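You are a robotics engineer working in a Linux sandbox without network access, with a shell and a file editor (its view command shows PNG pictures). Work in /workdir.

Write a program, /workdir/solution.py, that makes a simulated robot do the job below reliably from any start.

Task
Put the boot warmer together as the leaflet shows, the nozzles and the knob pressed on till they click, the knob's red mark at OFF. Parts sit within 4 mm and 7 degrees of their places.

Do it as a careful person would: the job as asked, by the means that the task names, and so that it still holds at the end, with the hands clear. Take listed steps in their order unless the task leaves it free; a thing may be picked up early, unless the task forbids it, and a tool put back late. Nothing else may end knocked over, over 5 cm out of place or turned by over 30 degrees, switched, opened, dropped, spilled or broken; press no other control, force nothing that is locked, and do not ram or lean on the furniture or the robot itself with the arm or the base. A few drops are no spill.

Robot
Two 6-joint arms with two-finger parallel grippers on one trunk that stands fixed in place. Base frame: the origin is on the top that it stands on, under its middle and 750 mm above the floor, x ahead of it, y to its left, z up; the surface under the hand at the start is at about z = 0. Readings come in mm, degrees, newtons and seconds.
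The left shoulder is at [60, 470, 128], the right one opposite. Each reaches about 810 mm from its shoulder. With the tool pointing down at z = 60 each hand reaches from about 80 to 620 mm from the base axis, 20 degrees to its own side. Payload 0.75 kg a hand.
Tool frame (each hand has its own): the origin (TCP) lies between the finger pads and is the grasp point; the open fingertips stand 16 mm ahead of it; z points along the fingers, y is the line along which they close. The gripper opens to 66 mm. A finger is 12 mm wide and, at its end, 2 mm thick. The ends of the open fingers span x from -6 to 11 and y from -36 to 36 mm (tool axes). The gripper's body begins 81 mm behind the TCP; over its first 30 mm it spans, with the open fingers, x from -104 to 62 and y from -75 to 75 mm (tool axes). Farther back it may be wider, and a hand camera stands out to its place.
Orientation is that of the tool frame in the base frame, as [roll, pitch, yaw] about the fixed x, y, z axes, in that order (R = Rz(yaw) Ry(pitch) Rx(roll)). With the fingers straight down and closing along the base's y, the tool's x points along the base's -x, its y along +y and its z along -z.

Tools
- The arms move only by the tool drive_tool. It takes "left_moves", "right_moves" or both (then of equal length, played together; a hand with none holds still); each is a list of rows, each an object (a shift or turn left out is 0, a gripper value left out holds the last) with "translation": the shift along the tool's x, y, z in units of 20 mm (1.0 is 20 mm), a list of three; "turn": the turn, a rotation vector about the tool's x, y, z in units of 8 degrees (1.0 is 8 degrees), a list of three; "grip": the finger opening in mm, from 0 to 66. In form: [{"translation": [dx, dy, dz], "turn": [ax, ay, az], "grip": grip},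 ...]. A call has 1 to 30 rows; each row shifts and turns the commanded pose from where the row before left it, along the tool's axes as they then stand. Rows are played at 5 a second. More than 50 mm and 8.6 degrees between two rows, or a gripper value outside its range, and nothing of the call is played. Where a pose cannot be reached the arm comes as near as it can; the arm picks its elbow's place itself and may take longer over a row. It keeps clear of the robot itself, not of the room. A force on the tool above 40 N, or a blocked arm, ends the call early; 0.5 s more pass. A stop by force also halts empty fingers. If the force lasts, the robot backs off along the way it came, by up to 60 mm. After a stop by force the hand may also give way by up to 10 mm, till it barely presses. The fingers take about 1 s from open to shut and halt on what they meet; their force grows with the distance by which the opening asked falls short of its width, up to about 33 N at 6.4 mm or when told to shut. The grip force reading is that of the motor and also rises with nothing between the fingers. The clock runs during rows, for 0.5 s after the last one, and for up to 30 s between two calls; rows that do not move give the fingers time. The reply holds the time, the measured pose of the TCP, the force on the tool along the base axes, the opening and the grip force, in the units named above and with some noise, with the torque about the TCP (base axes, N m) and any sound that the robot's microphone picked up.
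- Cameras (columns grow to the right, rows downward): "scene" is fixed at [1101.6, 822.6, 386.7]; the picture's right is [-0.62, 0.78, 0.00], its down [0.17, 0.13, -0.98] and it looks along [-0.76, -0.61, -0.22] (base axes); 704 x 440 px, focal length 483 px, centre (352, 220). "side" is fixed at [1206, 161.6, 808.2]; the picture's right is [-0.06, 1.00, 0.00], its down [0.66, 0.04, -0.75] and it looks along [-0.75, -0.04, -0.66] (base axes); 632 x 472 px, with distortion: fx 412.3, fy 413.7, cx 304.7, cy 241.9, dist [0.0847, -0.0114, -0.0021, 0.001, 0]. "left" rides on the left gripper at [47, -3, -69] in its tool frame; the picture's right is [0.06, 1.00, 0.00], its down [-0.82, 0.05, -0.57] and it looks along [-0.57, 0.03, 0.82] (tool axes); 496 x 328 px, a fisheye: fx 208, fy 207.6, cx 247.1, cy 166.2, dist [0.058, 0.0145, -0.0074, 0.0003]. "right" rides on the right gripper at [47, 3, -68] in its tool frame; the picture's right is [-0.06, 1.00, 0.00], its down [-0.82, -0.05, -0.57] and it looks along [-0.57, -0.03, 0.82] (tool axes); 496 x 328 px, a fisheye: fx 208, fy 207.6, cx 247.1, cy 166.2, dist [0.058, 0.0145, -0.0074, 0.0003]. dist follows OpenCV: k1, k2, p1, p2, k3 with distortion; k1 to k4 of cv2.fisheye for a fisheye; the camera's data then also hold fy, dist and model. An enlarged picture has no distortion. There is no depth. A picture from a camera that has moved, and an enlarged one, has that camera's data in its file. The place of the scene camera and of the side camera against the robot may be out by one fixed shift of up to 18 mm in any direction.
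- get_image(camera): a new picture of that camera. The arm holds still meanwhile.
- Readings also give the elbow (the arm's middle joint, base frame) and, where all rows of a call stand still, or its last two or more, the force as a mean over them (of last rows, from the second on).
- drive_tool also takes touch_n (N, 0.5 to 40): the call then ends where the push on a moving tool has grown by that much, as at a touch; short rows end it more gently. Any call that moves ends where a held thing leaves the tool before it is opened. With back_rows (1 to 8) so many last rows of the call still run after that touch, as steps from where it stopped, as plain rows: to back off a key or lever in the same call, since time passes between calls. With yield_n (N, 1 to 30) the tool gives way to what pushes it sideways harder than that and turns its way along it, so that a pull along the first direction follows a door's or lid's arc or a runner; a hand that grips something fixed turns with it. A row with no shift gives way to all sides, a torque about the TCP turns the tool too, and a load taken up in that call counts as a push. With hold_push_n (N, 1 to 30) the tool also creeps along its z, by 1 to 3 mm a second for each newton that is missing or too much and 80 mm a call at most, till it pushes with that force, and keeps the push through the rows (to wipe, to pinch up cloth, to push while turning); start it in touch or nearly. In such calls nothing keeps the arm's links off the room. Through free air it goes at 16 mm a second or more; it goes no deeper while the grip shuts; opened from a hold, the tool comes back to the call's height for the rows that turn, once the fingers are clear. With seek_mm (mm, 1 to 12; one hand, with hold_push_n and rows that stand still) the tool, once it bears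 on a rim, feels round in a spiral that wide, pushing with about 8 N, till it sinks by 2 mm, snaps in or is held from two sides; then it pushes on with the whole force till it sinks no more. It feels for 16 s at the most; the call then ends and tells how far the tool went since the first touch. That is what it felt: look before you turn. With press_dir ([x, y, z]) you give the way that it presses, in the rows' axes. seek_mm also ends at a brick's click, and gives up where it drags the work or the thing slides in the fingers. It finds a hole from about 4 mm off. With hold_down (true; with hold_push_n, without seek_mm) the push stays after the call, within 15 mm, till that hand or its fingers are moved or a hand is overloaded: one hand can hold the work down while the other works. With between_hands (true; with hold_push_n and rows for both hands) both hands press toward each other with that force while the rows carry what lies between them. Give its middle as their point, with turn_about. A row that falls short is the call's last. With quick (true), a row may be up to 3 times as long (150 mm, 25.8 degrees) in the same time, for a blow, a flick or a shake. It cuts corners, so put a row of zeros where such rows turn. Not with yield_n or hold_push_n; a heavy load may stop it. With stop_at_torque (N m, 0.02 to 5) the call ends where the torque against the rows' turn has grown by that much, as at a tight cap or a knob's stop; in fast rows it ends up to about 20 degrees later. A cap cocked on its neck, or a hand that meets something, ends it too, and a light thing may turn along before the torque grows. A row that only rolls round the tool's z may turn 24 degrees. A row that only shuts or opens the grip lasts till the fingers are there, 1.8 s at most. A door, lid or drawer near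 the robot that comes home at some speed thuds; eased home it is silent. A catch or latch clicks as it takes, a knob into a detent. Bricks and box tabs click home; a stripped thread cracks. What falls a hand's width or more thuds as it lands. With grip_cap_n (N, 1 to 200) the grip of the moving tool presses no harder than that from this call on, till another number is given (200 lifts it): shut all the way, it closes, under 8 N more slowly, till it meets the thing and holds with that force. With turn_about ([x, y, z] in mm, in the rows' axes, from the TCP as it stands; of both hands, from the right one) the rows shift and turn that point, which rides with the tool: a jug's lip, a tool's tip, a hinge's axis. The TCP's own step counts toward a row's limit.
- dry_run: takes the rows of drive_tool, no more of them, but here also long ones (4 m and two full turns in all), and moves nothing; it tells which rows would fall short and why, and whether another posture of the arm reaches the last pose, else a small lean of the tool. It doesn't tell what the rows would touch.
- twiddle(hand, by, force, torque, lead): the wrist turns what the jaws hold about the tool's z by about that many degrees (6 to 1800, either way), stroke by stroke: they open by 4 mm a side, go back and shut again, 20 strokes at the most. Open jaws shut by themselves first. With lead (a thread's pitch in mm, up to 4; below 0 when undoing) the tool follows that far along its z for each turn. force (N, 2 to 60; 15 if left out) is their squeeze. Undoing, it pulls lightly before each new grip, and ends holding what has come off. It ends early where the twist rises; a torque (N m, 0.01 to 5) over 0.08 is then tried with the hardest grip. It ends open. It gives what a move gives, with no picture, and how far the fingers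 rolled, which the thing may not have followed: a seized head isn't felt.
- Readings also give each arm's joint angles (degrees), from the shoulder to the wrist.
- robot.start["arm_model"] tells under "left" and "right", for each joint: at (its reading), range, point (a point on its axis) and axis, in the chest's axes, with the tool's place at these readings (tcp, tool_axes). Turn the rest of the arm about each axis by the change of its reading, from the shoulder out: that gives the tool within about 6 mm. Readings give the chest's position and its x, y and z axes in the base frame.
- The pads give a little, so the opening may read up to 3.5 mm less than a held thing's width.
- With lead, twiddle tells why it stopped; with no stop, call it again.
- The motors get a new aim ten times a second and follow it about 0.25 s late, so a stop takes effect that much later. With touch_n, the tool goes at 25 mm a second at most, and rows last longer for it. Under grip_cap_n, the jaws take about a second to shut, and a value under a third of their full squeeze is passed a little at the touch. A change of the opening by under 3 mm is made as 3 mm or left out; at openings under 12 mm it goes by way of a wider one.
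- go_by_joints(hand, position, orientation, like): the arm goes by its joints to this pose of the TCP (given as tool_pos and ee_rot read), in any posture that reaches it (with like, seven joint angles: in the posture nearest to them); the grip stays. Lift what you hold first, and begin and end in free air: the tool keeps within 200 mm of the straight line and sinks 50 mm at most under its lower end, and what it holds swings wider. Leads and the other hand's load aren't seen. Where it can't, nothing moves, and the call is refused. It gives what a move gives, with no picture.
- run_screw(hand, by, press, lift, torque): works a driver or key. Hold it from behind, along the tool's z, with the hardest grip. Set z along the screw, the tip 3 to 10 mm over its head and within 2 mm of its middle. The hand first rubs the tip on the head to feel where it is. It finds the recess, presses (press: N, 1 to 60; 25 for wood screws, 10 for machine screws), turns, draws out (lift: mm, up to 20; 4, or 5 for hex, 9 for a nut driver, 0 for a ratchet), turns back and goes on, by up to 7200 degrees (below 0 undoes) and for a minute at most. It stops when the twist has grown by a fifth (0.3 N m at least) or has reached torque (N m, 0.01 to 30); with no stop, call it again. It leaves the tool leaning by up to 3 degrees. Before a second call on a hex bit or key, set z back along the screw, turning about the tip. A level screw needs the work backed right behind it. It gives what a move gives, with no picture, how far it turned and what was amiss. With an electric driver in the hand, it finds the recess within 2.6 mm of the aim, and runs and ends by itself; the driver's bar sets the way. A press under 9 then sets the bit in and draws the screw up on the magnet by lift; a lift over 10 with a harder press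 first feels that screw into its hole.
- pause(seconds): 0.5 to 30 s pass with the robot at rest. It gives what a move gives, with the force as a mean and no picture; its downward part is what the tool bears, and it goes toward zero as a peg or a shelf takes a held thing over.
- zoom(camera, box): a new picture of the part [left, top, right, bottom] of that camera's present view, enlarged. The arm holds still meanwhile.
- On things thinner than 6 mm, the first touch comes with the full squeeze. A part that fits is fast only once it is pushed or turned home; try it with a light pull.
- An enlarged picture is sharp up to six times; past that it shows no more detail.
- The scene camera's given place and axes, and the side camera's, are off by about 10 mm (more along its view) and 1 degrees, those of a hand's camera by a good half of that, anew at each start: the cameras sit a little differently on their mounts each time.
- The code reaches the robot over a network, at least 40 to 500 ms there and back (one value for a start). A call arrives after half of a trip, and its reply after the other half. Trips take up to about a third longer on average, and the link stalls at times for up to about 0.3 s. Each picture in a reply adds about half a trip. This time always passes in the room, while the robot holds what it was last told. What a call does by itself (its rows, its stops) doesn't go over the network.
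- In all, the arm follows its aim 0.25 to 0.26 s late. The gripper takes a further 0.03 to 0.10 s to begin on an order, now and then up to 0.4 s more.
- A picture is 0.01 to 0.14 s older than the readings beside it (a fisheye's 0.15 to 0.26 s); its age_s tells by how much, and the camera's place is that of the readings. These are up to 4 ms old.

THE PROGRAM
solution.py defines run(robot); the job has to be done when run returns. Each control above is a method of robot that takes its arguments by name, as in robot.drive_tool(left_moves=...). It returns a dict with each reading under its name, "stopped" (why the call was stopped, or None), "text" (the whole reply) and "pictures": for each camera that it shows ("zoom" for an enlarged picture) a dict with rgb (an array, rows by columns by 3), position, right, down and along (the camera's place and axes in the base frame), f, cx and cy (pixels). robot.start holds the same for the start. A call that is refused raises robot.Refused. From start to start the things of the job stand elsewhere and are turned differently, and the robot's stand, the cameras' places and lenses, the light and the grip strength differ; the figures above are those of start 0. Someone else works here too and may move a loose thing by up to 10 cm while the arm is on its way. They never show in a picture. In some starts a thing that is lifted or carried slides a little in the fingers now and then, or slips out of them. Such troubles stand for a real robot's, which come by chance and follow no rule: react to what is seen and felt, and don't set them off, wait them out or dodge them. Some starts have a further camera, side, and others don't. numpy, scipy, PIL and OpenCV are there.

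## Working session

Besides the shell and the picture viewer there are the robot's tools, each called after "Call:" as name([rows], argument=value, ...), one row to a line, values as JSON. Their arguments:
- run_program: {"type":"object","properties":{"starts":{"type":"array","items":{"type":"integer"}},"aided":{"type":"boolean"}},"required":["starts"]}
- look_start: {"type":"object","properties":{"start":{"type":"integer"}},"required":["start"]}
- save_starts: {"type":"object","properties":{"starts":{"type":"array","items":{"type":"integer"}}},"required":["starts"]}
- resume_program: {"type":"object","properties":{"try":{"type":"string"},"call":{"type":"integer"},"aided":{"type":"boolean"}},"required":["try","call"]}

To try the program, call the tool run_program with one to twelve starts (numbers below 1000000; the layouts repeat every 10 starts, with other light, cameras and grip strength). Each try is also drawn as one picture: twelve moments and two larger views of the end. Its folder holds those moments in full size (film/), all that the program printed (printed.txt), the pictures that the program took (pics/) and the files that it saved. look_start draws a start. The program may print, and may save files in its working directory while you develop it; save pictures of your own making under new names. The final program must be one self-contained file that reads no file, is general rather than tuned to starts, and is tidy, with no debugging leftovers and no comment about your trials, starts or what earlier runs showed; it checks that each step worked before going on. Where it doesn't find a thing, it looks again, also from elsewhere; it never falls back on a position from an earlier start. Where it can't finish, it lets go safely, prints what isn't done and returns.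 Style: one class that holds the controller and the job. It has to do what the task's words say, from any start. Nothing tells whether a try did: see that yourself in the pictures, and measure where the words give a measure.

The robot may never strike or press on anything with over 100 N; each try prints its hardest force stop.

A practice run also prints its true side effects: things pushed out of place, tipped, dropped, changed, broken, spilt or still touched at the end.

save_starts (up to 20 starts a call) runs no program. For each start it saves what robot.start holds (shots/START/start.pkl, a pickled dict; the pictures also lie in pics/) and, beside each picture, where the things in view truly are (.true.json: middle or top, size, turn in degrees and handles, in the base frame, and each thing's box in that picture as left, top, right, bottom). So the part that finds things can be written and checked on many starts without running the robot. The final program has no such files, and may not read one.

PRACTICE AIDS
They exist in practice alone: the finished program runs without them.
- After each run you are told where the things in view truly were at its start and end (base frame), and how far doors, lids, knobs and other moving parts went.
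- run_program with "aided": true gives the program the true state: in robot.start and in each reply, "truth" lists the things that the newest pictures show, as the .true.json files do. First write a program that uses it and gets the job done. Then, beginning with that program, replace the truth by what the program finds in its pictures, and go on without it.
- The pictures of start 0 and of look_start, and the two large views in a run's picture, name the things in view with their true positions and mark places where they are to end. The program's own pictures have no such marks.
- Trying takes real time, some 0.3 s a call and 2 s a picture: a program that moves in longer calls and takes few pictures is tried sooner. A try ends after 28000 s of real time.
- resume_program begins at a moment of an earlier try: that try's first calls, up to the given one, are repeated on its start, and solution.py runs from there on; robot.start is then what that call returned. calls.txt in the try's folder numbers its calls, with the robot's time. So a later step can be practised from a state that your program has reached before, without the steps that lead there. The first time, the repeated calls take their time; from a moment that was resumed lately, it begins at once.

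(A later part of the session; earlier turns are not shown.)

```bash
cd /workdir && cat src/p_work.py
```

```text
    # ------------------------------------------------------------ handling

    def grip(self, arm, opening):
        return self.send(arm, [arm.aim], opening)

    def close_gently(self, arm):
        """Shuts the fingers slowly and lightly, so that nothing is flicked away, and then squeezes."""
        for _ in range(4):
            before = arm.opening
            self.send(arm, [arm.aim] * 5, 0, grip_cap_n=6)
            self.note("soft", text=(arm.opening, self.reply[arm.side + "_grasp_force"]))
            if arm.opening > before - 1:
                break
        self.send(arm, [arm.aim] * 4, 0, grip_cap_n=200)
        self.note("firm", text=(arm.opening, self.reply[arm.side + "_grasp_force"]))

    def close_view(self, arm, part):
        view = self.look(arm.side, middle_of(part), max(45.0, 0.7 * part.model.length))
        if view is None:
            raise Trouble("the %s is out of the hand camera's sight" % part.model.name)
        return view

    def held_view(self, arm):
        return self.close_view(arm, thing(arm.held.model, self.tool(arm) @ arm.grasp))

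    def come_up(self, way):
        """Brings the open hand before a part and finds the part's place anew. Returns where the tool is to go."""
        arm, part, hold = way.arm, way.part, way.holds[0]
        self.focus = middle_of(part)
        self.call_up(arm)
        self.go(arm, posture(arm.shoulder, part.pose @ hold @ shift(-STANDOFF * UP)), way.opening)
        view = self.close_view(arm, part)
        fit = refit([view], part, resting_spread(part, 4), self.solids_but(part, self.board), (24, 12, 6, 3))
        self.note("pick", [view], thing(part.model, fit.pose), fit)
        if fit.score < FOUND:
            raise Trouble("the %s is no longer where it was" % part.model.name)
        part.pose = fit.pose
        if part.model is KNOB:
            part.pose = marked([view], part, [])
            if part.pose[:3, 2] @ fit.pose[:3, 2] < 0:
                raise Trouble("the knob is the other way round")
        return fit.pose @ hold

    def lift_path(self, arm):
        """Postures that lift the held part and draw it toward the board, as far as there is room for that."""
        inward, shares = self.inward([middle_of(arm.held)])[0], np.linspace(0.1, 1, 10)[:, None]
        draws = np.outer((0, 0.3, 0.6, 1), unit(inward) * min(np.linalg.norm(inward), 50))
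        paths = posture(arm.shoulder, shift(LIFT * UP * shares + draws[:, None] * shares ** 1.5) @ self.tool(arm))
        room = arm_room(arm.shoulder, paths, self.skin(arm), self.obstacles(arm), table=False)
        fit = (room >= np.minimum(room[0] - 1, 14 * shares.T)) & (leeway(paths) >= np.minimum(leeway(paths[0]), 2))
        self.note("lift", text=(inward, fit.all(1)))
        return paths[fit.all(1)][-1]

    def pick(self, way):
        """Comes up to a part, grips it and lifts it."""
        arm, part, goal = way.arm, way.part, self.come_up(way)
        self.glide(arm, goal @ shift(-25 * UP))
        self.settle(arm, goal @ shift(-25 * UP), 1.2)
        self.glide(arm, goal, 5)
        self.settle(arm, goal, 1.5, 1.5)
        self.close_gently(arm)
        aim = aim_of(way.holds[0])
        self.note("grip", goal=goal, arm=arm, grasp=np.eye(4))
        if arm.opening < 0.6 * width_at(part.model, aim[2]):
            raise Trouble("the fingers did not close on the %s" % part.model.name)
        grasp = inverse(self.tool(arm)) @ part.pose
        grasp[1, 3] -= carry(grasp, [aim])[0, 1]
        skew = turn_of(swing(grasp[:3, 2], unit(grasp[:3, 2] * (1, 0, 1))))
        shares = (1, 0.5, 0) if np.linalg.norm(skew) > 8 * DEG else (1,)
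        grasps = [twist(np.r_[0, 0, 0, share * skew], carry(grasp, [aim])[0]) @ grasp for share in shares]
        arm.held, arm.grasp = part, grasps[0]
        self.follow(arm, self.lift_path(arm))
        if not self.check_hold(arm, self.held_view(arm), grasps, FOUND):
            raise Trouble("the %s is not in the hand as it should be" % part.model.name)

    def check_hold(self, arm, view, grasps, needed=0.53):
        """Finds in the hand's picture how the part lies between the fingers, and tells whether that was plain.

        It starts from these guesses. A fit that may stray far from them has to be much better to be believed."""
        part, frame, fits = arm.held, self.tool(arm), []
        for spread, doubt in ((spread_of((3, 1, 3), (2, 5, 2)), 0), (spread_of((7, 1.5, 7), (4, 16, 4)), 0.14)):
            for grasp in grasps:
                fit = full_fit([view], [thing(part.model, frame @ grasp)], frame, spread, (), (24, 12, 6, 3))
                fit.pose, fit.merit = fit.motion @ frame @ grasp, fit.score - doubt
                fits.append(fit)
            fit = max(fits, key=lambda fit: fit.merit)
            if fit.score > 0.65:
                break
        self.note("hold", [view], thing(part.model, fit.pose), fit)
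        part.pose = fit.pose if fit.score > needed else frame @ arm.grasp
        if part.model is KNOB and fit.score > needed:
            part.pose = part.pose @ pose(about(2, mark_angle([view], part, [])[0]))
        arm.grasp = inverse(frame) @ part.pose
        return fit.score > needed

    def find_in_hand(self, arm):
        """Searches with all cameras for a part that may have slid or swung far between the fingers.

        If it can't be made out, it is taken to hang as low as it could."""
        part, tool, reach = arm.held, self.tool(arm), arm.held.model.length / 2
        views = [self.look(camera, tool[:3, 3], 2 * reach + 30) for camera in (arm.side, *self.fixed)]
        frames = tool @ pose(about(1, np.arange(36) * 10 * DEG), (3, 0, 6))
        spots = corners((-8, 0, 8), (0,), np.linspace(-reach, reach, 21))
        states = np.c_[carry(frames, spots).reshape(-1, 3), np.repeat(frames[:, :3, 2], len(spots), 0)]
        self.parts = [other for other in self.parts if other is not part]
        found = max(self.finds([view for view in views if view], part.model, states, askew), key=lambda f: f.merit)
        self.parts.append(part)
        self.note("in hand", [view for view in views if view], found, text=(found.merit, middle_of(found)))
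        slid = [tool @ arm.grasp @ shift((inverse(arm.grasp)[2, 3] - end) * UP) for end in (0, 2 * reach)]
        part.pose = found.pose if found.merit > LIKELY else min(slid, key=lambda at: at[2, 3])
        arm.grasp = inverse(tool) @ part.pose

    def let_go(self, arm, opening):
        """Opens the fingers and draws the hand back."""
        self.grip(arm, opening)
        arm.held = None
        self.glide(arm, self.tool(arm) @ shift(-STANDOFF * UP))

    def set_down(self, arm, ways=()):
        """Puts the held part on a free spot, out of these ways. If its hold is not plain, the hand feels its way."""
        part, rest = arm.held, self.find_rest(arm, ways)
        self.note("rest", text=(middle_of(thing(part.model, rest)), rest[:3, 2]))
        self.go(arm, posture(arm.shoulder, shift(30 * UP) @ rest @ inverse(arm.grasp)))
        plain = self.check_hold(arm, self.held_view(arm), [arm.grasp])
        goal, ground = rest @ inverse(arm.grasp), self.solids_but(part)
        for height in np.arange(21, -1 if plain else -part.model.length, -7):
            stop = shift(height * UP) @ goal
            if height < 0 and arm_room(arm.shoulder, posture(arm.shoulder, stop), hand_skin(arm.opening), ground) < 1:
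                break
            self.glide(arm, stop, 5 if height > 10 else 2.5, free=False)
            if self.tool(arm)[2, 3] > stop[2, 3] + 6:
                break
        if plain and self.tool(arm)[2, 3] > goal[2, 3] + 8:
            raise Trouble("the %s met something on its way down" % part.model.name)
        self.press(arm, goal if plain else self.tool(arm), 3)
        part.pose, part.price = rest, part.price + 2
        self.let_go(arm, spread_for(part.model))
        fit = refit([self.close_view(arm, part)], part, resting_spread(part, 4), self.solids_but(part, self.board),
                    (24, 12, 6, 3))
        self.note("rested", fit=fit)
        if fit.score < FOUND:
            raise Trouble("the %s did not stay where it was set down" % part.model.name)
        part.pose = fit.pose

    def move_leaflet(self, slide):
        """Carries the leaflet by its top edge along a path."""
        leaflet, arm, goal = self.leaflet, slide.arm, self.leaflet.pose @ slide.hold
        leaflet.price += 3
        self.note("slide", text=(slide.merit, slide.path[-1][:2, 3], turn_of(slide.path[-1][:3, :3]) / DEG))
        self.call_up(arm)
        self.go(arm, posture(arm.shoulder, goal @ shift(-70 * UP)), OPEN)
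        self.glide(arm, goal)
        self.settle(arm, goal, 2, 2)
        self.grip(arm, 0)
        if not 1 < arm.opening < 8:
            raise Trouble("the fingers did not close on the leaflet")
        arm.held, arm.grasp = leaflet, inverse(slide.hold)
        stops = posture(arm.shoulder, np.vstack([shift(25 * UP)[None] @ goal, slide.path[1:-1] @ slide.hold,
                                                 shift(25 * UP)[None] @ slide.path[-1] @ slide.hold]))
        self.follow(arm, np.vstack([between(a, b, 8) for a, b in zip([self.joints(arm), *stops], stops)]))
        self.stand_leaflet(arm)
        views = [self.look(camera, leaflet.pose[:3, 3] + 120 * UP, 280) for camera in self.fixed]
        self.track(leaflet, [view for view in views if view])

    def stand_leaflet(self, arm):
        """Lowers the held leaflet onto the table where it is, and lets go."""
        here = self.tool(arm) @ arm.grasp
        self.leaflet.pose = pose(about(2, np.arctan2(here[1, 0], here[0, 0])), here[:3, 3] * (1, 1, 0))
        self.glide(arm, shift(-2 * UP) @ self.leaflet.pose @ inverse(arm.grasp), 3, free=False)
        self.let_go(arm, OPEN)

    # ------------------------------------------------------------ putting a part on

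    def sight_seat(self, arm, seat):
        """Measures, with all cameras that can see it, how the held part has to be guided to meet its seat.

        Returns the part's pose in the tool's frame, corrected for the arm's error, or None if it can't be made out."""
        part, mouth = arm.held, seat_pose(seat) @ shift(seat.depth * UP)
        view = self.look(arm.side, mouth[:3, 3] + 22 * UP, 75)
        if view:
            self.check_hold(arm, view, [arm.grasp])
        fit = view and self.register([view], [seat.host], mouth, spread_of(3, 0.5), (24, 12, 6, 3), 0.4, 30)
        if not fit:
            self.note("unseen")
            return None
        part.pose = inverse(fit.motion) @ part.pose
        self.note("hand", [view], part, fit, seat)
        views = [view]
        for camera in self.fixed:
            view = self.look(camera, mouth[:3, 3] + 20 * UP, 70)
            if view and self.register([view], [seat.host], mouth, spread_of(1.5, 0.05), (6, 3)):
                views.append(view)
        fit = fine_fit(views, [part], part.pose, spread_of(1.5, (1.5, 1.5, 0.01)), self.solids_but(part))
        part.pose = fit.motion @ part.pose
        self.note("joint", views, part, fit, seat)
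        return inverse(self.tool(arm)) @ part.pose if fit.score > (0.3 if part.model is KNOB else 0.38) else None

    def push(self, arm, goal, forces):
        """Presses straight down, with one force after another, on whatever keeps the tool from the goal."""
        q = posture(arm.shoulder, goal)
        yielding = -jacobian(arm.shoulder, q)[2] / STIFFNESS
        return self.send(arm, q - arm.offsets + friction(arm.shoulder, q)[0] + np.outer(forces, yielding))

    def press(self, arm, goal, most):
        """Presses harder and harder, up to the most or till the fingers slide.

        Tells whether something snapped, and how far short of the goal the tool stayed."""
        for force in np.linspace(0, most, int(most / 4) + 2)[1:]:
            told = self.push(arm, goal, [force - 2, force, force])
            self.note("push %d" % force, goal=goal, arm=arm, grasp=np.eye(4), told=told)
            short = self.tool(arm)[2, 3] - goal[2, 3]
            if SNAP in told or short < -5:
                break
        return SNAP in told + self.push(arm, self.tool(arm), [force / 2, 0, 0]), short

    def lower_into(self, arm, seat, target):
        """Lines the held part up over its seat and lowers it. Returns the tool's goal, or None if it won't go in."""
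        part = arm.held
        self.glide(arm, shift((seat.depth + 12) * UP) @ target @ inverse(arm.grasp))
        for height in (6, 3):
            grasp = self.sight_seat(arm, seat)
            if grasp is None:
                return None
            goal = target @ inverse(grasp)
            self.settle(arm, shift((seat.depth + height) * UP) @ goal, 0.5, 1.5, grasp[:3, 3])
        self.note("above", goal=goal, arm=arm, grasp=grasp)
        told = self.glide(arm, shift(max(0, seat.depth - 14) * UP) @ goal, 2, free=False)
        self.note("entry", goal=goal, arm=arm, grasp=grasp, told=told)
        if self.tool(arm)[2, 3] - goal[2, 3] > seat.depth - 3.5:
            return None
        told += self.glide(arm, goal, 2.5, free=False)
        snapped, short = self.press(arm, goal, 11 if part.model.clicks else 7)
        part.snapped = snapped or SNAP in told
        return goal if part.snapped or short < (seat.depth - 5 if part.model.clicks else 5) else None

    def put_on(self, arm, seat):
        """Brings the held part over its seat, lowers it into place, presses it home and checks that it sits.

        If the part won't go in, the hand tries again from another side where it can."""
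        part, model = arm.held, arm.held.model
        targets = seat_pose(seat) @ AZIMUTHS[:1 if model is KNOB else None]
        merits = ease(arm.shoulder, targets @ inverse(arm.grasp), spread_for(model), self.scene(part, seat))
        if not np.isfinite(merits.max()):
            raise Trouble("the hand cannot put the %s on as it holds it" % model.name)
        for _ in range(4):
            target = targets[merits.argmax()]
            self.go(arm, posture(arm.shoulder, shift((seat.depth + 30) * UP) @ target @ inverse(arm.grasp)))
            goal = self.lower_into(arm, seat, target)
            if goal is not None:
                break
            self.glide(arm, shift((seat.depth + 25) * UP) @ target @ inverse(arm.grasp), 4)
            merits -= 2 * np.exp(-np.linalg.norm(targets[:, :3, 0] - target[:3, 0], axis=1) / 0.3)
        else:
            raise Trouble("the %s does not go into its place" % model.name)
        part.pose, part.seat, self.focus = target, seat, target[:3, 3]
        if model.clicks and not part.snapped:
            part.snapped = self.press(arm, goal, HARDEST_PUSH)[0]
        self.let_go(arm, spread_for(model))
        view = self.sits(part, (arm.side, *self.fixed) if model is KNOB else (*self.fixed, arm.side))
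        if not view:
            raise Trouble("the %s is not to be seen in its place" % model.name)
        if model is KNOB:
            self.mark_error = mark_angle([view], view.part, [])[0]
            self.note("mark", text=self.mark_error / DEG)

    def press_home(self, part):
        """Presses with the shut fingers on the top of a part that has not yet clicked."""
        way = self.best_arm(part, part.seat, [(part.pose, self.scene(part, part.seat))],
                            partial(best_hold, choices=pressing_holds(part.model), keyed=False), [40])
        part.presses += 1
        if not np.isfinite(way.merit):
            raise Trouble("no hand can press on the %s" % part.model.name)
        arm, goal = way.arm, self.come_up(way)
        self.glide(arm, shift(10 * UP) @ goal, grip=0)
        self.settle(arm, shift(5 * UP) @ goal, 1, 2)
        part.pose = seat_pose(part.seat)
        goal[2, 3] = part.pose[2, 3] + way.holds[0][2, 3]
        part.snapped = SNAP in self.glide(arm, goal, 2.5, free=False) or self.press(arm, goal, HARDEST_PUSH + 3)[0]
        self.glide(arm, shift(LIFT * UP) @ self.tool(arm))
        if not part.snapped:
            raise Trouble("the %s did not click" % part.model.name)

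    def sits(self, part, cameras):
        """The first view from these cameras that shows a part in its seat, if any does."""
        nominal = thing(part.model, seat_pose(part.seat))
        for camera in cameras:
            view = self.look(camera, middle_of(nominal), max(60.0, 0.7 * part.model.length))
            if view:
                fit = refit([view], nominal, spread_of(2, (1.5, 1.5, 0.01)), self.solids_but(part), (12, 6, 3))
                self.note("seated", [view], thing(part.model, fit.pose), fit, part.seat)
                if fit.score > 0.5 and fit.count > 30:
                    view.part = thing(part.model, fit.pose)
                    return view
        return None

    # ------------------------------------------------------------ the job

    def advance(self, model):
        """Puts on the next part of a kind, or moves one thing that has to be moved or made safe before that."""
        if not any(part.model is model for part in self.loose()):
            raise Trouble("a %s was not found" % model.name)
        ways = [self.plan_rescue(model) or self.plan(model)]
        while True:
            way = ways[-1]
            self.note("plan", way=way)
            if not np.isfinite(way.merit):
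                way.part.price += 10
                raise Trouble("no hand can take the %s" % way.part.model.name)
            blockers = blockers_of(way)
            if among(self.leaflet, blockers):
                slide = self.find_slide(ASIDE + [self.leaflet_home], ways)
                if slide:
                    return self.move_leaflet(slide)
                self.leaflet.price = np.inf
                return self.advance(model)
            if not blockers:
                break
            ways.append(self.best_pinch(blockers[0], [other.part for other in ways]))
        self.pick(way)
        if way.seat:
            self.put_on(way.arm, way.seat)
            self.setbacks = 0
        else:
            self.set_down(way.arm, ways[:-1])
        self.leaflet.price = min(self.leaflet.price, 12)

    def free_hands(self):
        """Puts down what a hand still holds and takes both arms out of the way."""
        for arm in self.arms:
            if arm.held:
                self.grip(arm, 0)
                arm.held = arm.held if arm.opening > 1 else None
            if arm.held is self.leaflet and arm.held:
                self.stand_leaflet(arm)
            elif arm.held and not arm.held.seat:
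                self.find_in_hand(arm)
                self.glide(arm, shift(LIFT * UP) @ self.tool(arm))
                self.set_down(arm)
            elif arm_room(arm.shoulder, self.joints(arm), hand_skin(arm.opening), self.solids_but()) < 20:
                self.let_go(arm, min(OPEN, max(arm.opening + 16, 50)))
        for arm in self.arms:
            self.park(arm)

    def work(self):
        """Works through the leaflet's steps. After a setback, and at the end, it looks at everything again."""
        in_doubt = bool(self.missing())
        for _ in range(MOST_STEPS):
            try:
                if in_doubt:
                    self.free_hands()
                    self.take_stock()
                    in_doubt = False
                unclicked = [part for part in self.unclicked() if part.presses < 2]
                if unclicked:
                    self.press_home(unclicked[0])
                elif self.undone():
                    self.advance(self.undone()[0])
                    in_doubt = not self.undone()
                else:
                    return
            except (Trouble, self.robot.Refused) as trouble:
                print("setback:", trouble)
                self.note("TROUBLE", text=trouble)
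                self.setbacks += 1
                if self.setbacks > MOST_SETBACKS:
                    return
                in_doubt = True

    def tidy_up(self):
        """Frees the hands, stands the leaflet back where it was and parks the arms."""
        self.free_hands()
        slide = distance(self.leaflet.pose, self.leaflet_home) > 20 and self.find_slide([self.leaflet_home], ())
        if slide:
            self.move_leaflet(slide)
            self.free_hands()
        if distance(self.leaflet.pose, self.leaflet_home) > 30:
            raise Trouble("the leaflet is not back in its place")

    def persist(self, step):
        """Tries a step a few times, and tells whether it came off."""
        for _ in range(4):
            try:
                step()
                return True
            except (Trouble, self.robot.Refused) as trouble:
                print("setback:", trouble)
                self.note("TROUBLE", text=trouble)
        return False

    def faults(self):
        """What is not as the leaflet shows it."""
        faults = ["a %s is not put on" % model.name for model in self.undone()] + \
            ["the %s was not heard to click" % part.model.name for part in self.unclicked()]
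        if abs(self.mark_error) > 7 * DEG:
            faults.append("the knob's mark is %.0f degrees from OFF" % abs(self.mark_error / DEG))
        return faults

    def do(self):
        faults = []
        if self.persist(self.survey):
            self.work()
            if not self.persist(self.tidy_up):
                faults.append("the leaflet or a hand is not back in its place")
        faults += self.faults()
        print("not done: " + "; ".join(faults) if faults else "done: the boot warmer is put together")


def run(robot):
    BootWarmerJob(robot).do()
```

```bash
cd /workdir && cat src/m_job.py
```

```text
# ---------------------------------------------------------------- the controller and the job

class Trouble(Exception):
    """A step did not go as planned."""


WORKPLACE = np.array([420.0, 0.0, 30.0])
UNKNOWN_TOP = hull(corners((170, 1200), (-900, 380), (0, 270)))
ROBOT_STAND = [hull(rings([(46, 0), (46, 1000)], 12))] + \
    [hull(rings([(115, 0), (115, 30), (70, 110)], 8, (60, y, 0))) for y in (-470, 470)]
KEEP_OUT = ROBOT_STAND + [hull(corners((-700, -210), (-900, 900), (0, 480)))] + \
    [hull(corners((-300, 1200), (720 * side, 1400 * side), (0, 480))) for side in (-1, 1)]
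FAR_SIDE = hull(corners((170, 1200), (430, 900), (0, 140)))
NEAR_PLACES = corners(np.arange(-530, 460, 10), np.arange(-170, 310, 10), (0,))
ALL_PLACES = corners(np.arange(-690, 690, 10), np.arange(-170, 620, 10), (0,))
NEAR_SPACE = corners(np.arange(-450, 400, 10), np.arange(-170, 260, 10), np.arange(0, 250, 10))
SEARCH_ROUNDS = [[(-280, 10, 20), (230, 10, 20), (0, 130, 20)],
                 [(-480, 80, 20), (-250, 300, 20), (280, 380, 20), (480, 120, 20)],
                 [(-300, 150, 20), (-100, -100, 20), (150, -80, 20), (350, 220, 20), (50, 500, 20)]]
ASIDE = [pose(about(2, yaw * DEG), (x, y, 0)) for x in (20, 55) for y in (185, 215) for yaw in (-12, 3, 18)]
SNAP, HARDEST_PUSH = "snap", 30
FOUND, LIKELY, PLAIN = 0.37, 0.88, 1.15
MOST_STEPS, MOST_SETBACKS = 60, 6
PARKED = np.array([0, -22, 85, 0, 85, 0]) * DEG


class BootWarmerJob:
    def __init__(self, robot):
        self.robot, self.reply, self.lenses = robot, robot.start, robot.start["pictures"]
        self.rng = np.random.default_rng(0)
        self.arms = [self.new_arm(side) for side in ("left", "right")]
        self.fixed = {name: np.eye(4) for name in self.lenses if name not in ("left", "right")}
        self.base = self.board = self.leaflet = self.leaflet_home = None
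        self.parts, self.sightings = [], []
        self.surveyed, self.setbacks, self.focus, self.mark_error = False, 0, WORKPLACE, 0.0

    # ------------------------------------------------------------ moving

    def new_arm(self, side):
        arm = Record(side=side, offsets=np.zeros(6), lens=np.eye(4), play=np.ones(6), held=None, grasp=None,
                     shoulder=np.add(self.reply["chest position"], self.reply["arm_model"][side]["point"][1]))
        self.read(arm)
        arm.aim = arm.read + friction(arm.shoulder, arm.read)[0]
        arm.mount = inverse(tool_pose(arm.shoulder, arm.read)) @ camera_pose(self.lenses[side])
        return arm

    def read(self, arm):
        """Takes the arm's state from the last reply; the tool's position refines the rounded joint readings."""
        joints = np.delete(self.reply[arm.side + "_joint angles"], 2) * JOINT_SIGNS[arm.side] * DEG
        miss = self.reply[arm.side + "_tool_pos"] - tool_pose(arm.shoulder, joints)[:3, 3]
        arm.read = joints + np.linalg.pinv(jacobian(arm.shoulder, joints)[:3]) @ miss
        arm.opening = self.reply[arm.side + "_opening"]
        arm.force = np.array(self.reply[arm.side + "_wrist_force"])

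    def joints(self, arm):
        return arm.read + arm.offsets

    def tool(self, arm):
        return tool_pose(arm.shoulder, self.joints(arm))

    def send(self, arm, aims, grip=None, **options):
        """Sends the motors' aims as rows, and returns what the robot told. A stop is trouble."""
        rows, told, last = [], "", arm.aim
        for aim in aims:
            whole = gap(*tool_pose(arm.shoulder, np.array([last, aim])))
            count = int(max(np.linalg.norm(whole[:3]) / 40, np.linalg.norm(whole[3:]) / (7 * DEG))) + 1
            poses = tool_pose(arm.shoulder, np.linspace(last, aim, count + 1))
            for step in inverse(poses[:-1]) @ poses[1:]:
                rows.append({"translation": (step[:3, 3] / 20).tolist(),
                             "turn": (turn_of(step[:3, :3]) / (8 * DEG)).tolist()})
            last = aim
        if grip is not None:
            rows[0]["grip"] = float(np.clip(grip, 0, OPEN))
        for first in range(0, len(rows), 30):
            self.reply = self.robot.drive_tool(**{arm.side + "_moves": rows[first:first + 30]}, **options)
            told += self.reply["text"]
            self.read(arm)
            if self.reply["stopped"]:
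                arm.aim, self.focus = arm.read, np.clip(self.tool(arm)[:3, 3], (150, -250, 30), (700, 300, 30))
                raise Trouble(self.reply["stopped"])
        arm.aim = last
        return told

    def follow(self, arm, path, grip=None, free=True):
        """Drives along true joint angles. Each joint's aim leads by what its friction costs, and at the end
        returns to where the joint does not creep. In free air, the outcome corrects the record of the aim."""
        start = arm.read
        path = np.vstack([start, path - arm.offsets, path[-1] - arm.offsets])
        sag, slack = np.moveaxis([friction(arm.shoulder, q) for q in path], 1, 0)
        slack, way = slack * arm.play, np.zeros(path.shape)
        for k in range(len(path) - 1):
            step = path[k + 1] - path[k]
            way[k:] = np.where(abs(step) > 1e-6, np.sign(step), way[k])
        told = self.send(arm, np.vstack([path + sag + way * slack, path[-1] + sag[-1]]), grip)
        if free:
            arm.aim = np.where(abs(path[-1] - start) > slack[-1], arm.read + sag[-1], arm.aim)
        return told

    def feel_play(self, arm):
        """Measures the width of each joint's friction band by rocking the arm a little."""
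        middle, lags = arm.aim, []
        for way in (-1, 1, -1, 1):
            self.send(arm, np.linspace(arm.aim, middle + way * ROCKING, 5)[1:])
            lags.append(way * np.sign(ROCKING) * (arm.aim - arm.read))
        sag, slack = friction(arm.shoulder, arm.read)
        arm.play = np.clip(np.mean(lags, axis=0) / slack, 0.4, 2.5)
        self.send(arm, [arm.aim - np.sign(ROCKING) * slack * arm.play])
        arm.aim = arm.read + sag

    def glide(self, arm, goal, step=7.0, grip=None, free=True):
        """Moves the tool to a pose on a straight line."""
        here = self.tool(arm)
        change = gap(here, goal)
        count = int((np.linalg.norm(change[:3]) + 150 * np.linalg.norm(change[3:])) / step) + 1
        path = posture(arm.shoulder, twist(np.outer(np.arange(1, count + 1) / count, change), here[:3, 3]) @ here)
        if leeway(path).min() < min(-6, leeway(self.joints(arm)) - 1):
            raise Trouble("the %s hand cannot reach along that line" % arm.side)
        return self.follow(arm, path, grip, free)

    def settle(self, arm, goal, across=0.6, along=2.0, point=np.zeros(3)):
        """Corrects the tool's pose till a point that rides with it is within these level and upright limits.

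        A joint can't make a step much smaller than its friction band, so other joints take such steps over."""
        limits = spread_of((across, across, along), 0.9)
        for _ in range(6):
            here, q = self.tool(arm), self.joints(arm)
            miss = gap(here @ shift(point), goal @ shift(point)) / limits
            if np.linalg.norm(miss) < 1:
                return
            if np.linalg.norm(gap(here, goal)[:3]) > 8:
                self.glide(arm, goal)
                continue
            rates = jacobian(arm.shoulder, q)
            rates[:3] += np.cross(rates[3:].T, here[:3, :3] @ point).T
            least, used = 0.3 * friction(arm.shoulder, q)[1] * arm.play, np.ones(6, bool)
            while used.any():
                usable = rates * used * least / limits[:, None]
                steps = np.linalg.solve(usable.T @ usable + 0.0005 * np.eye(6), usable.T @ miss)
                if abs(steps[used]).min() >= 1:
                    break
                used[np.where(used, abs(steps), np.inf).argmin()] = False
            else:
                return
            self.follow(arm, (q + steps * least)[None])

    def rise(self, arm):
        """Opens the hand, tips the arm back till it is above anything on the table, and swings it in if need be."""
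        path = self.joints(arm) - np.outer(np.arange(1, 16), (0, 2.5 * DEG, 0, 0, 0, 0))
        path = path[:(tool_pose(arm.shoulder, path)[:, 2, 3] < 330).sum() + 1]
        ahead = path[-1] * (path[-1, 0] * arm.shoulder[1] < 0, 1, 1, 1, 1, 1)
        self.follow(arm, np.vstack([path, between(path[-1], ahead, 24, True)]), OPEN)

    def furniture(self):
        return [t for t in (self.base, self.board, self.leaflet) if t]

    def solids_but(self, *left_out):
        return solids_of(t for t in self.furniture() + self.parts if not among(t, left_out))

    def obstacles(self, arm):
        other = self.arms[arm is self.arms[0]]
        return self.solids_but(arm.held) + KEEP_OUT + ([] if self.surveyed else [UNKNOWN_TOP]) + \
            arm_solids(other.shoulder, self.joints(other), other.opening)

    def skin(self, arm):
        if arm.held is None:
            return hand_skin(arm.opening)
        return np.vstack([hand_skin(arm.opening), carry(arm.grasp, arm.held.model.skin)])

    def inward(self, points):
        """The level shifts that would bring these points well over the board."""
        local = carry(inverse(self.board.pose), points)
        return (local.clip(-BOARD_CORE, BOARD_CORE) - local) @ self.board.pose[:3, :3].T

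    def risk(self, arm, tools):
        """How much would be at stake with the held part at these tool poses: high up, near the table's edge, or,
        for the knob, over a socket."""
        middles = carry(tools, [middle_of(thing(arm.held.model, arm.grasp))])[..., 0, :]
        from_sockets = clearance(solids_of([self.base])[1:], middles * (1, 1, 0) + SOCKET_TOP * UP)
        return (middles[..., 2] / 90) ** 2 + (np.linalg.norm(self.inward(middles), axis=-1) / 40) ** 2 + \
            (arm.held.model is KNOB) * (35 - from_sockets).clip(0)

    def go(self, arm, goal, grip=None):
        """Takes the arm to a posture by a way that is clear of everything known. A part is carried low and slowly."""
        skin = self.skin(arm) if grip is None else np.vstack([self.skin(arm), hand_skin(grip)])
        careful, step = ([(30, partial(self.risk, arm))], 15) if arm.held else ([], 24)
        for margin, risk in careful + [(30, None), (16, None), (9, None)]:
            way = find_route(arm.shoulder, self.joints(arm), goal, skin, self.obstacles(arm), margin, risk)
            if way is not None:
                return self.follow(arm, np.vstack([between(a, b, step, True) for a, b in zip(way, way[1:])]), grip)
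        raise Trouble("no clear way for the %s arm" % arm.side)

    def park(self, arm):
        if travel(self.joints(arm), PARKED) > 80:
            self.go(arm, PARKED)

    def call_up(self, arm):
        """Makes way for an arm by parking the other one."""
        self.park(self.arms[arm is self.arms[0]])

    # ------------------------------------------------------------ looking

    def look(self, camera, point, radius):
        """An enlarged view of the ball of this radius around the point, or None if the camera can't show it."""
        lens, own = self.lenses[camera], next((arm for arm in self.arms if arm.side == camera), None)
        if own:
            read = tool_pose(own.shoulder, own.read)
            correction = self.tool(own) @ own.lens @ inverse(read)
            eye = correction @ read @ own.mount
        else:
            correction = self.fixed[camera]
            eye = correction @ camera_pose(lens)
        ray = carry(inverse(eye), [point])[0]
        size = np.array(lens["rgb"].shape[1::-1])
        middle, half = lens_pixel(lens, ray), max(8.0, lens["f"] * np.arctan2(radius, np.linalg.norm(ray)))
        low, high = np.maximum(middle - half, 0).astype(int), np.minimum(middle + half, size).astype(int)
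        if ray[2] <= 0 or (high - low).min() < min(half, size[1]) / 2:
            return None
        picture = self.robot.zoom(camera=camera, box=[*low.tolist(), *high.tolist()])["pictures"]["zoom"]
        blockers = [s for arm in self.arms for s in
                    (arm_solids(arm.shoulder, self.joints(arm), arm.opening)[-2 if arm is own else 0:])]
        view = make_view(picture, correction, blockers)
        view.camera, view.arm = camera, own
        if own:
            view.joints, view.mount = own.read, inverse(read) @ view.read
        return view

    def viewpoint(self, arm, point, distance, earlier=()):
        """A posture from which the hand's camera sees the point, as unlike the earlier views as may be."""
        count = 1500
        heading, tilt, roll, stretch = self.rng.uniform((-np.pi, 0, -np.pi, 1), (np.pi, 48 * DEG, np.pi, 1.7),
                                                        (count, 4)).T
        sight = pointing(heading, tilt, roll)
        axes = sight @ about(1, SIGHT)
        eyes = point - sight[..., 2] * (distance * stretch)[:, None]
        q = posture(arm.shoulder, pose(axes, eyes - axes @ LENS))
        merit = -60 * stretch - 0.3 * tilt / DEG - 0.015 * travel(q, self.joints(arm))
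        if earlier:
            directions = unit(point - np.array([view.pose[:3, 3] for view in earlier]))
            merit += np.minimum(np.arccos((sight[..., 2] @ directions.T).max(1).clip(-1, 1)) / DEG, 35)
        own = [view.joints for view in earlier if view.arm is arm]
        if own:
            merit += 0.3 * np.minimum(abs(q[:, None] - own)[..., 3:], 50 * DEG).sum(2).min(1) / DEG
        solids = self.obstacles(arm)
        screens = solids_of(t for t in self.furniture() if clearance(solids_of([t]), np.array([point]))[0] > 0)
        for k in [k for k in np.argsort(-merit) if leeway(q[k]) > 6][:200]:
            if arm_room(arm.shoulder, q[k], self.skin(arm), solids) > 32 and \
                    not hidden(screens, np.array([point]), eyes[k])[0]:
                return q[k]
        return None

    def look_from_elsewhere(self, arm, point, distance, earlier=()):
        """Moves the hand's camera to a new viewpoint and returns its wide view, or None if there is none."""
        q = self.viewpoint(arm, point, distance, earlier)
        if q is None:
            return None
        self.call_up(arm)
        self.go(arm, q)
        tool = self.tool(arm)
        return self.look(arm.side, carry(tool, [LENS + about(1, -SIGHT) @ (0, 0, 100)])[0], 55)

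    # ------------------------------------------------------------ calibration

    def register(self, views, things, frame, spread, blurs=(10, 5, 2.5), needed=0.5, points=50):
        """Corrects the pose of one camera's views by the known things in them, or returns None if they don't fit."""
        fit = full_fit(views, things, frame, spread, self.solids_but(*things), blurs)
        for view in views:
            view.maps.clear()
        if fit.score < needed or fit.count < points:
            return None
        for view in views:
            view.pose = inverse(fit.motion) @ view.pose
        return fit

    def sight_base(self, view, shifts, turns):
        """Keeps a hand's view of the base for the calibration, if it shows the base well."""
        spread = spread_of(shifts, turns)
        fit = self.register([view], [self.base, self.board], view.pose, spread)
        if fit:
            view.anchor = inverse(self.base.pose) @ view.pose
            view.doubt = spread[:, None] * inverse(fit.sureness) * spread
            self.sightings.append(view)

    def sight_fingers(self, arm, views):
        """Finds the camera's place on the hand from views of the open fingers."""
        views = [Record(**{**vars(view), "blockers": [], "pose": arm.lens @ view.mount}) for view in views]
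        view, spread = views[0], spread_of(7, 0.6)
        fit = full_fit(views, [thing(fingers_model(OPEN))], view.pose, spread, blurs=(16, 8, 4, 2.5))
        view.pose = inverse(fit.motion) @ view.pose
        view.doubt, view.anchor = spread[:, None] * inverse(fit.sureness) * spread, None
        for used in views:
            used.maps.clear()
        if fit.score > 0.4:
            self.sightings = [s for s in self.sightings if s.arm is not arm or s.anchor is not None] + [view]
            arm.lens = view.pose @ inverse(view.mount)

    def calibrate(self):
        """Fits both arms' joint offsets, their cameras' mounts and the base's pose to all sightings."""
        spread = np.r_[np.tile(np.r_[np.array([1.2, 0.6, 0.6, 2, 2, 3]) * DEG, spread_of(8, 0.6)], 2), 50, 50, 0.2]
        floors = [np.diag(spread_of(0.3, 0.1) ** 2), np.diag(spread_of(0.7, 0.15) ** 2)]
        weights = [np.linalg.cholesky(inverse(view.doubt + floors[view.anchor is not None])).T
                   for view in self.sightings]
        base = self.base.pose

        def apply(x):
            x = x * spread
            for arm, own in zip(self.arms, x[:24].reshape(2, 12)):
                arm.offsets, arm.lens = own[:6], twist(own[6:], LENS)
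            return base @ pose(about(2, x[26]), (x[24], x[25], 0))

        def misfit(x):
            where, out = apply(x), [x]
            for view, weight in zip(self.sightings, weights):
                expected, found = view.arm.lens @ view.mount, view.pose
                if view.anchor is not None:
                    expected, found = self.expected_pose(view), where @ view.anchor
                out.append(weight @ gap(np.eye(4), inverse(found) @ expected))
            return np.concatenate(out)

        change = apply(least_squares(misfit, np.zeros(27), loss="soft_l1", f_scale=2.0).x) @ inverse(base)
        for t in self.furniture() + self.parts:
            t.pose = change @ t.pose
        self.fixed = {name: change @ correction for name, correction in self.fixed.items()}
        for view in self.sightings:
            if view.anchor is not None:
                view.pose = self.base.pose @ view.anchor

    def expected_pose(self, view):
        """Where the calibration says that a hand's camera was for a view."""
        return tool_pose(view.arm.shoulder, view.joints + view.arm.offsets) @ view.arm.lens @ view.mount

    def find_base(self, arm):
        """Looks down on the workplace, from one viewpoint after another, till the base is recognised."""
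        views = []
        for attempt in range(6):
            point = WORKPLACE + min(attempt, 2) * self.rng.uniform(-80, 80, 3) * (1, 1, 0)
            view = self.look_from_elsewhere(arm, point, 400, views)
            if view is None:
                continue
            views.append(view)
            found = []
            for at in sweep([view], BASE, BOARD_TOP, WORKPLACE, 6):
                fit = full_fit([view], [thing(BASE, at)], at, spread_of(10, (3, 3, 4)))
                found.append((fit.score * min(1, fit.count / 120), fit.motion @ at))
            score, at = max(found, key=lambda f: f[0], default=(0, None))
            if score > 0.55:
                level = pose(about(2, np.arctan2(at[1, 0], at[0, 0])), (at[0, 3], at[1, 3], BOARD_TOP))
                view.pose = level @ inverse(at) @ view.pose
                self.base, self.board = thing(BASE, level), thing(BOARD, level @ BOARD_FROM_BASE)
                self.sight_base(view, 5, 1)
                return view
        raise Trouble("the warmer's base was not found")

    def get_bearings(self):
        """Finds the base, calibrates arms and cameras on it, and returns the views of the whole workplace."""
        for arm in self.arms:
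            self.rise(arm)
        views = []
        for arm in self.arms:
            self.call_up(arm)
            fingers = [self.look(arm.side, self.tool(arm)[:3, 3], 50)]
            self.sight_fingers(arm, fingers)
            if self.base is None:
                views.append(self.find_base(arm))
            ends = sorted(carry(self.base.pose, [(-270, 10, 20), (230, 10, 20)]),
                          key=lambda end: np.linalg.norm(end - arm.shoulder))
            middle = carry(self.base.pose, [(0, 20, 50)])[0]
            for k, point in enumerate([middle, ends[0], ends[0], middle, ends[0], middle]):
                view = self.look_from_elsewhere(arm, point, 380, views)
                if view is not None:
                    views.append(view)
                    self.sight_base(view, *((10, 3) if k < 2 else (5, 1)))
                    if k in (1, 4):
                        fingers.append(self.look(arm.side, self.tool(arm)[:3, 3], 50))
                        self.sight_fingers(arm, fingers)
                    self.calibrate()
                    if k == 0:
                        self.feel_play(arm)
        self.park(self.arms[1])
        self.board.pose = fine_fit(views, [self.board], self.board.pose, level_spread(4),
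                                   solids_of([self.base])).motion @ self.board.pose
        return views
```

```bash
cd /workdir && cat src/e_find.py; cat t_yaw.py; python3 t_yaw.py 2>&1 | tail -50
```

```text
# ---------------------------------------------------------------- finding the parts

def middle_of(part):
    return part.pose[:3, 3] + part.pose[:3, 2] * part.model.length / 2


def lowest(model, rise):
    """How far a part reaches below its middle when its axis rises by this sine."""
    radius, height = model.outer.T
    rise = np.asarray(rise)[..., None]
    return (radius * np.sqrt(1 - rise ** 2) - (height - model.length / 2) * rise).max(-1)


def looks_of(model):
    """Forty edge points, with tangents, about the part's middle, for each ten degrees between axis and eye."""
    middle, looks = model.length / 2 * UP, []
    for angle in np.arange(5, 180, 10) * DEG:
        eye = middle + 450 * about(1, angle) @ UP
        points, tangents = outline(model, eye, 3)
        shown = np.c_[points - middle, tangents][~hidden(model.solids, points, eye, -0.4)]
        looks.append(shown[np.linspace(0, len(shown) - 1, 40).astype(int)])
    return np.array(looks, np.float32)


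def showing(views, points, screens):
    """For each view, which of the points it shows. A fixed camera's overlapping views count only once."""
    shown = np.array([seen(view, points + 8 * UP, screens) for view in views])
    for k, view in enumerate(views):
        shown[k] &= ~shown[:k][[other.origin == view.origin for other in views[:k]]].any(0)
    return shown


def independent(views, point):
    """The views, but of a fixed camera's only the one that has the point nearest to its middle."""
    views = sorted(views, key=lambda view: -abs(project(view, point) / view.size - 0.5).max())
    return list({view.origin: view for view in views}.values())


def likeness(views, model, middles, axes, blur, screens):
    """How much the views look as if a part had these middles and axes: by colour, and by edges if blur is given."""
    looks, total, count = looks_of(model), np.zeros(len(middles)), np.full(len(middles), 0.7)
    spots = corners((0.6 * model.radius,), (0,), np.array((-0.3, 0, 0.3)) * model.length)
    for view, shown in zip(views, map(np.flatnonzero, showing(views, middles, screens))):
        axis, toward = axes[shown], unit(view.pose[:3, 3] - middles[shown])
        across = unit(np.cross(axis, toward))
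        frames = pose(np.stack([np.cross(across, axis), across, axis], -1), middles[shown])
        count[shown] += 1
        total[shown] += 0.3 * sample(tint_map(view, model.tint), project(view, carry(frames, spots))).mean(1)
        if blur:
            look = looks[(np.arccos((axis * toward).sum(1).clip(-1, 0.999)) / DEG / 10.01).astype(int)]
            pixels = project(view, carry(frames, look[..., :3]))
            along = project(view, carry(frames, look[..., :3] + look[..., 3:])) - pixels
            total[shown] += sample(edge_map(view, blur), pixels, direction_bin(along[..., ::-1] * (-1, 1))).mean(1)
    return total / count


def distinct(places, scores, apart, keep):
    """The indices of the best scores, leaving out those near a better one."""
    order, chosen = np.argsort(-scores), []
    while len(order) and len(chosen) < keep:
        chosen.append(order[0])
        order = order[np.linalg.norm(places[order] - places[order[0]], axis=1) > apart]
    return np.array(chosen, int)


def pairs(middles, axes):
    """The states, each a middle and an axis, that combine every one of these middles with every axis."""
    return np.c_[np.repeat(middles, len(axes), 0), np.tile(axes, (len(middles), 1))]


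def at_rest(model, floor, states):
    """The nearest states in which a part stands or lies on the floor."""
    rise = np.where(states[:, 5] > 0.7, 1.0, np.sin(model.lean * DEG))
    return np.c_[states[:, :2], floor(states[:, :2]) + lowest(model, rise),
                 np.sqrt(1 - rise ** 2)[:, None] * unit(states[:, 3:5]), rise]


def askew(states):
    return np.c_[states[:, :3], unit(states[:, 3:])]


def directions(count):
    """Directions spread evenly all round."""
    rise, heading = np.linspace(-1, 1, count), np.arange(count) * 137.5 * DEG
    return np.c_[np.sqrt(1 - rise ** 2)[:, None] * np.c_[np.cos(heading), np.sin(heading)], rise]


def coloured(views, tint, points, screens):
    """How well the points have this tint in the views that show them."""
    shown = showing(views, points, screens)
    fits = np.array([sample(tint_map(view, tint), project(view, points)) for view in views])
    return (shown * fits).sum(0) / (shown.sum(0) + 0.7)


def likely_poses(views, model, states, allowed, screens, keep=6):
    """The likeliest poses of a part near one of the states. The function takes a state to the nearest allowed one."""
    def rate(blur):
        return np.concatenate([likeness(views, model, some[:, :3], some[:, 3:], blur, screens)
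                               for some in np.array_split(states, len(states) // 20000 + 1)])

    rng, states = np.random.default_rng(0), allowed(states)
    tint = rate(None)
    states = states[tint >= 0.45 * tint.max()]
    for blur, kept, step in ((10, 120, 1.0), (5, 40, 0.5), (5, 20, 0.3), (2.5, keep, 0)):
        states = states[distinct(states * (1, 1, 1, 40, 40, 40), rate(blur), 16, kept)]
        if step:
            states = np.repeat(states, 30, 0)
            jitter = rng.normal(size=states.shape) * step * spread_of(4, 7)
            states = allowed(states + jitter * (np.arange(len(states)) % 30 > 0)[:, None])
    return [pose(swing(UP, axis), middle - axis * model.length / 2) for middle, axis in states.reshape(-1, 2, 3)]


def refit(views, part, spread, others, rough=()):
    """Moves a part's pose to where the views show it. The spread is given in the part's axes, about its middle."""
    frame = part.pose @ shift(part.model.length / 2 * UP)
    start = rough_fit(views, [part], frame, spread, others, rough) if rough else np.eye(4)
    fit = fine_fit(views, [part], frame, spread, others, start)
    fit.pose = fit.motion @ part.pose
    return fit


def resting_spread(part, reach):
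    """How a part at rest may differ from its record: a standing one hardly leans or changes its height."""
    if part.pose[2, 2] > np.cos(4 * DEG):
        return spread_of((reach, reach, 2), (1, 1, 0.01))
    return spread_of(reach, (1.5 * reach, 1.5 * reach, 0.01))


def clashes(part, solids):
    """Whether a part would lie well inside one of the solids. The knob is small enough to sink into a socket."""
    middle, core = part.model.length / 2 * UP, 0.1 if part.model is KNOB else (0.6, 0.6, 0.45)
    return clearance(solids, carry(part.pose, middle + (part.model.skin - middle) * core), 5.0).min() < 0


def floats(part, solids):
    """Whether a part would touch neither the table nor one of the solids."""
    points = carry(part.pose, part.model.skin)
    return min(clearance(solids, points, 10.0).min(), points[:, 2].min()) > 8


def end_for_end(part):
    middle = shift(part.model.length / 2 * UP)
    return thing(part.model, part.pose @ middle @ pose(about(0, np.pi)) @ inverse(middle))


def mark_angle(views, knob, others):
    """The angle of the knob's red mark about its axis, and a number that is above 0 if the views show the mark,
    below 0 if they show the face bare, and 0 if they show too little."""
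    angles, redness, cover = np.arange(180) * 2 * DEG, np.zeros(180), np.full(180, 1e-9)
    points = carry(knob.pose, rings([(r, MARK_TOP) for r in (6, 7.5, 9, 10.5, 12)], 180))
    for view in views:
        shown, ray = seen(view, points + knob.pose[:3, 2], others), view.pose[:3, 3] - points[0]
        if shown.mean() > 0.6 and unit(ray) @ knob.pose[:3, 2] > 0.15:
            pixels, weight = project(view, points).astype(np.float32), shown * view.f / np.linalg.norm(ray)
            red = cv2.remap(view.layers, pixels[None], None, cv2.INTER_LINEAR)[0, :, 1]
            redness += (weight * (red - np.median(red[shown]))).reshape(-1, 180).mean(0)
            cover += weight.reshape(-1, 180).mean(0)
    excess = redness.max() / cover.max() - 0.06
    if excess <= 0:
        return 0.0, excess * (cover.min() > max(0.5 * cover.max(), 1e-6))
    peak = (redness - 0.5 * redness.max()).clip(0) * (abs(wrap(angles - angles[redness.argmax()])) < 30 * DEG)
    return np.angle(peak @ np.exp(1j * angles)), excess


def marked(views, knob, others):
    """The knob's pose with its z out of the face that has the mark, and its x toward the mark."""
    faces = [(face, *mark_angle(views, face, others)) for face in (knob, end_for_end(knob))]
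    face, angle, _ = max(faces, key=lambda face: face[2])
    return face.pose @ pose(about(2, angle))
import glob,pickle,re
for d in sorted(glob.glob('runs/02[3-9]*')):
    try: log=pickle.load(open(d+'/log.pkl','rb'));L=open(d+'/dev.txt').read().split('\n')
    except: continue
    m=[l for l in L if ' mark ' in l]
    if not m: continue
    k=int(m[0].split()[0]);a=[int(l.split()[0]) for l in L if ' above ' in l and int(l.split()[0])<k][-1]
    ys=[];cur=None
    for i,(n,kw,r) in enumerate(log):
        for t in r.get('truth') or []:
            if 'knob' in t['name']: cur=t['yaw']
        if a<=i<=k or i==len(log)-1:
            if not ys or ys[-1]!=cur: ys.append(cur)
    j=[re.search(r'yaw (\S+)',l).group(1) for l in L if ' joint ' in l and int(l.split()[0])<=a and 'yaw' in l][-2:]
    print(d[5:],'joint',j,'true',ys,'mark %.1f'%float(m[0].split()[-1]))
023_start20 joint ['-0.2', '0.2'] true [45.0, 44.0, 45.0, 47.0] mark 2.2
023_start21 joint ['0.3', '-0.3'] true [45.0, 46.0] mark 0.4
023_start24 joint ['-0.8', '-0.0'] true [45.0, 46.0, 45.0] mark -0.1
023_start26 joint ['-0.8', '0.3'] true [46.0, 45.0, 46.0] mark 0.4
023_start28 joint ['1.4', '0.1'] true [42.0] mark -1.6
023_start29 joint ['0.3', '-0.1'] true [43.0, 44.0, 43.0] mark -1.2
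025_start22 joint ['-0.1', '-0.1'] true [46.0, 45.0, 46.0, 45.0] mark -0.0
025_start33 joint ['-1.2', '0.0'] true [45.0] mark -0.8
025_start39 joint ['0.1', '1.6'] true [45.0, 44.0, 45.0, 44.0] mark -0.3
025_start40 joint ['-0.2', '-0.1'] true [44.0] mark -0.8
026_start36 joint ['-0.6', '-0.2'] true [46.0] mark 0.3
026_start45 joint ['-0.0', '-0.2'] true [49.0, 48.0, 49.0, 48.0, 49.0] mark 1.7
026_start47 joint ['0.1', '0.0'] true [45.0] mark -0.5
026_start48 joint ['0.7', '0.4'] true [49.0, 50.0, 49.0] mark 1.8
027_start49 joint ['-0.2', '-0.0'] true [45.0] mark 0.1
027_start50 joint ['0.3', '0.1'] true [45.0, 44.0, 45.0, 44.0, 45.0, 44.0, 47.0] mark -0.9
027_start51 joint ['-0.6', '-0.4'] true [46.0, 47.0] mark 1.3
027_start53 joint ['-0.0', '0.1'] true [45.0] mark -0.3
028_start50 joint ['0.5', '-0.1'] true [45.0] mark -0.4
028_start55 joint ['-0.3', '-0.4'] true [44.0, 45.0, 44.0, 45.0, 44.0, 45.0, 44.0, 42.0, 41.0, 40.0] mark -4.2
028_start56 joint ['-0.2', '-0.1'] true [45.0, 46.0] mark 0.5
028_start57 joint ['12.8', '0.6'] true [45.0, 46.0] mark 0.9
028_start58 joint ['0.2', '-0.1'] true [45.0] mark 0.0
```

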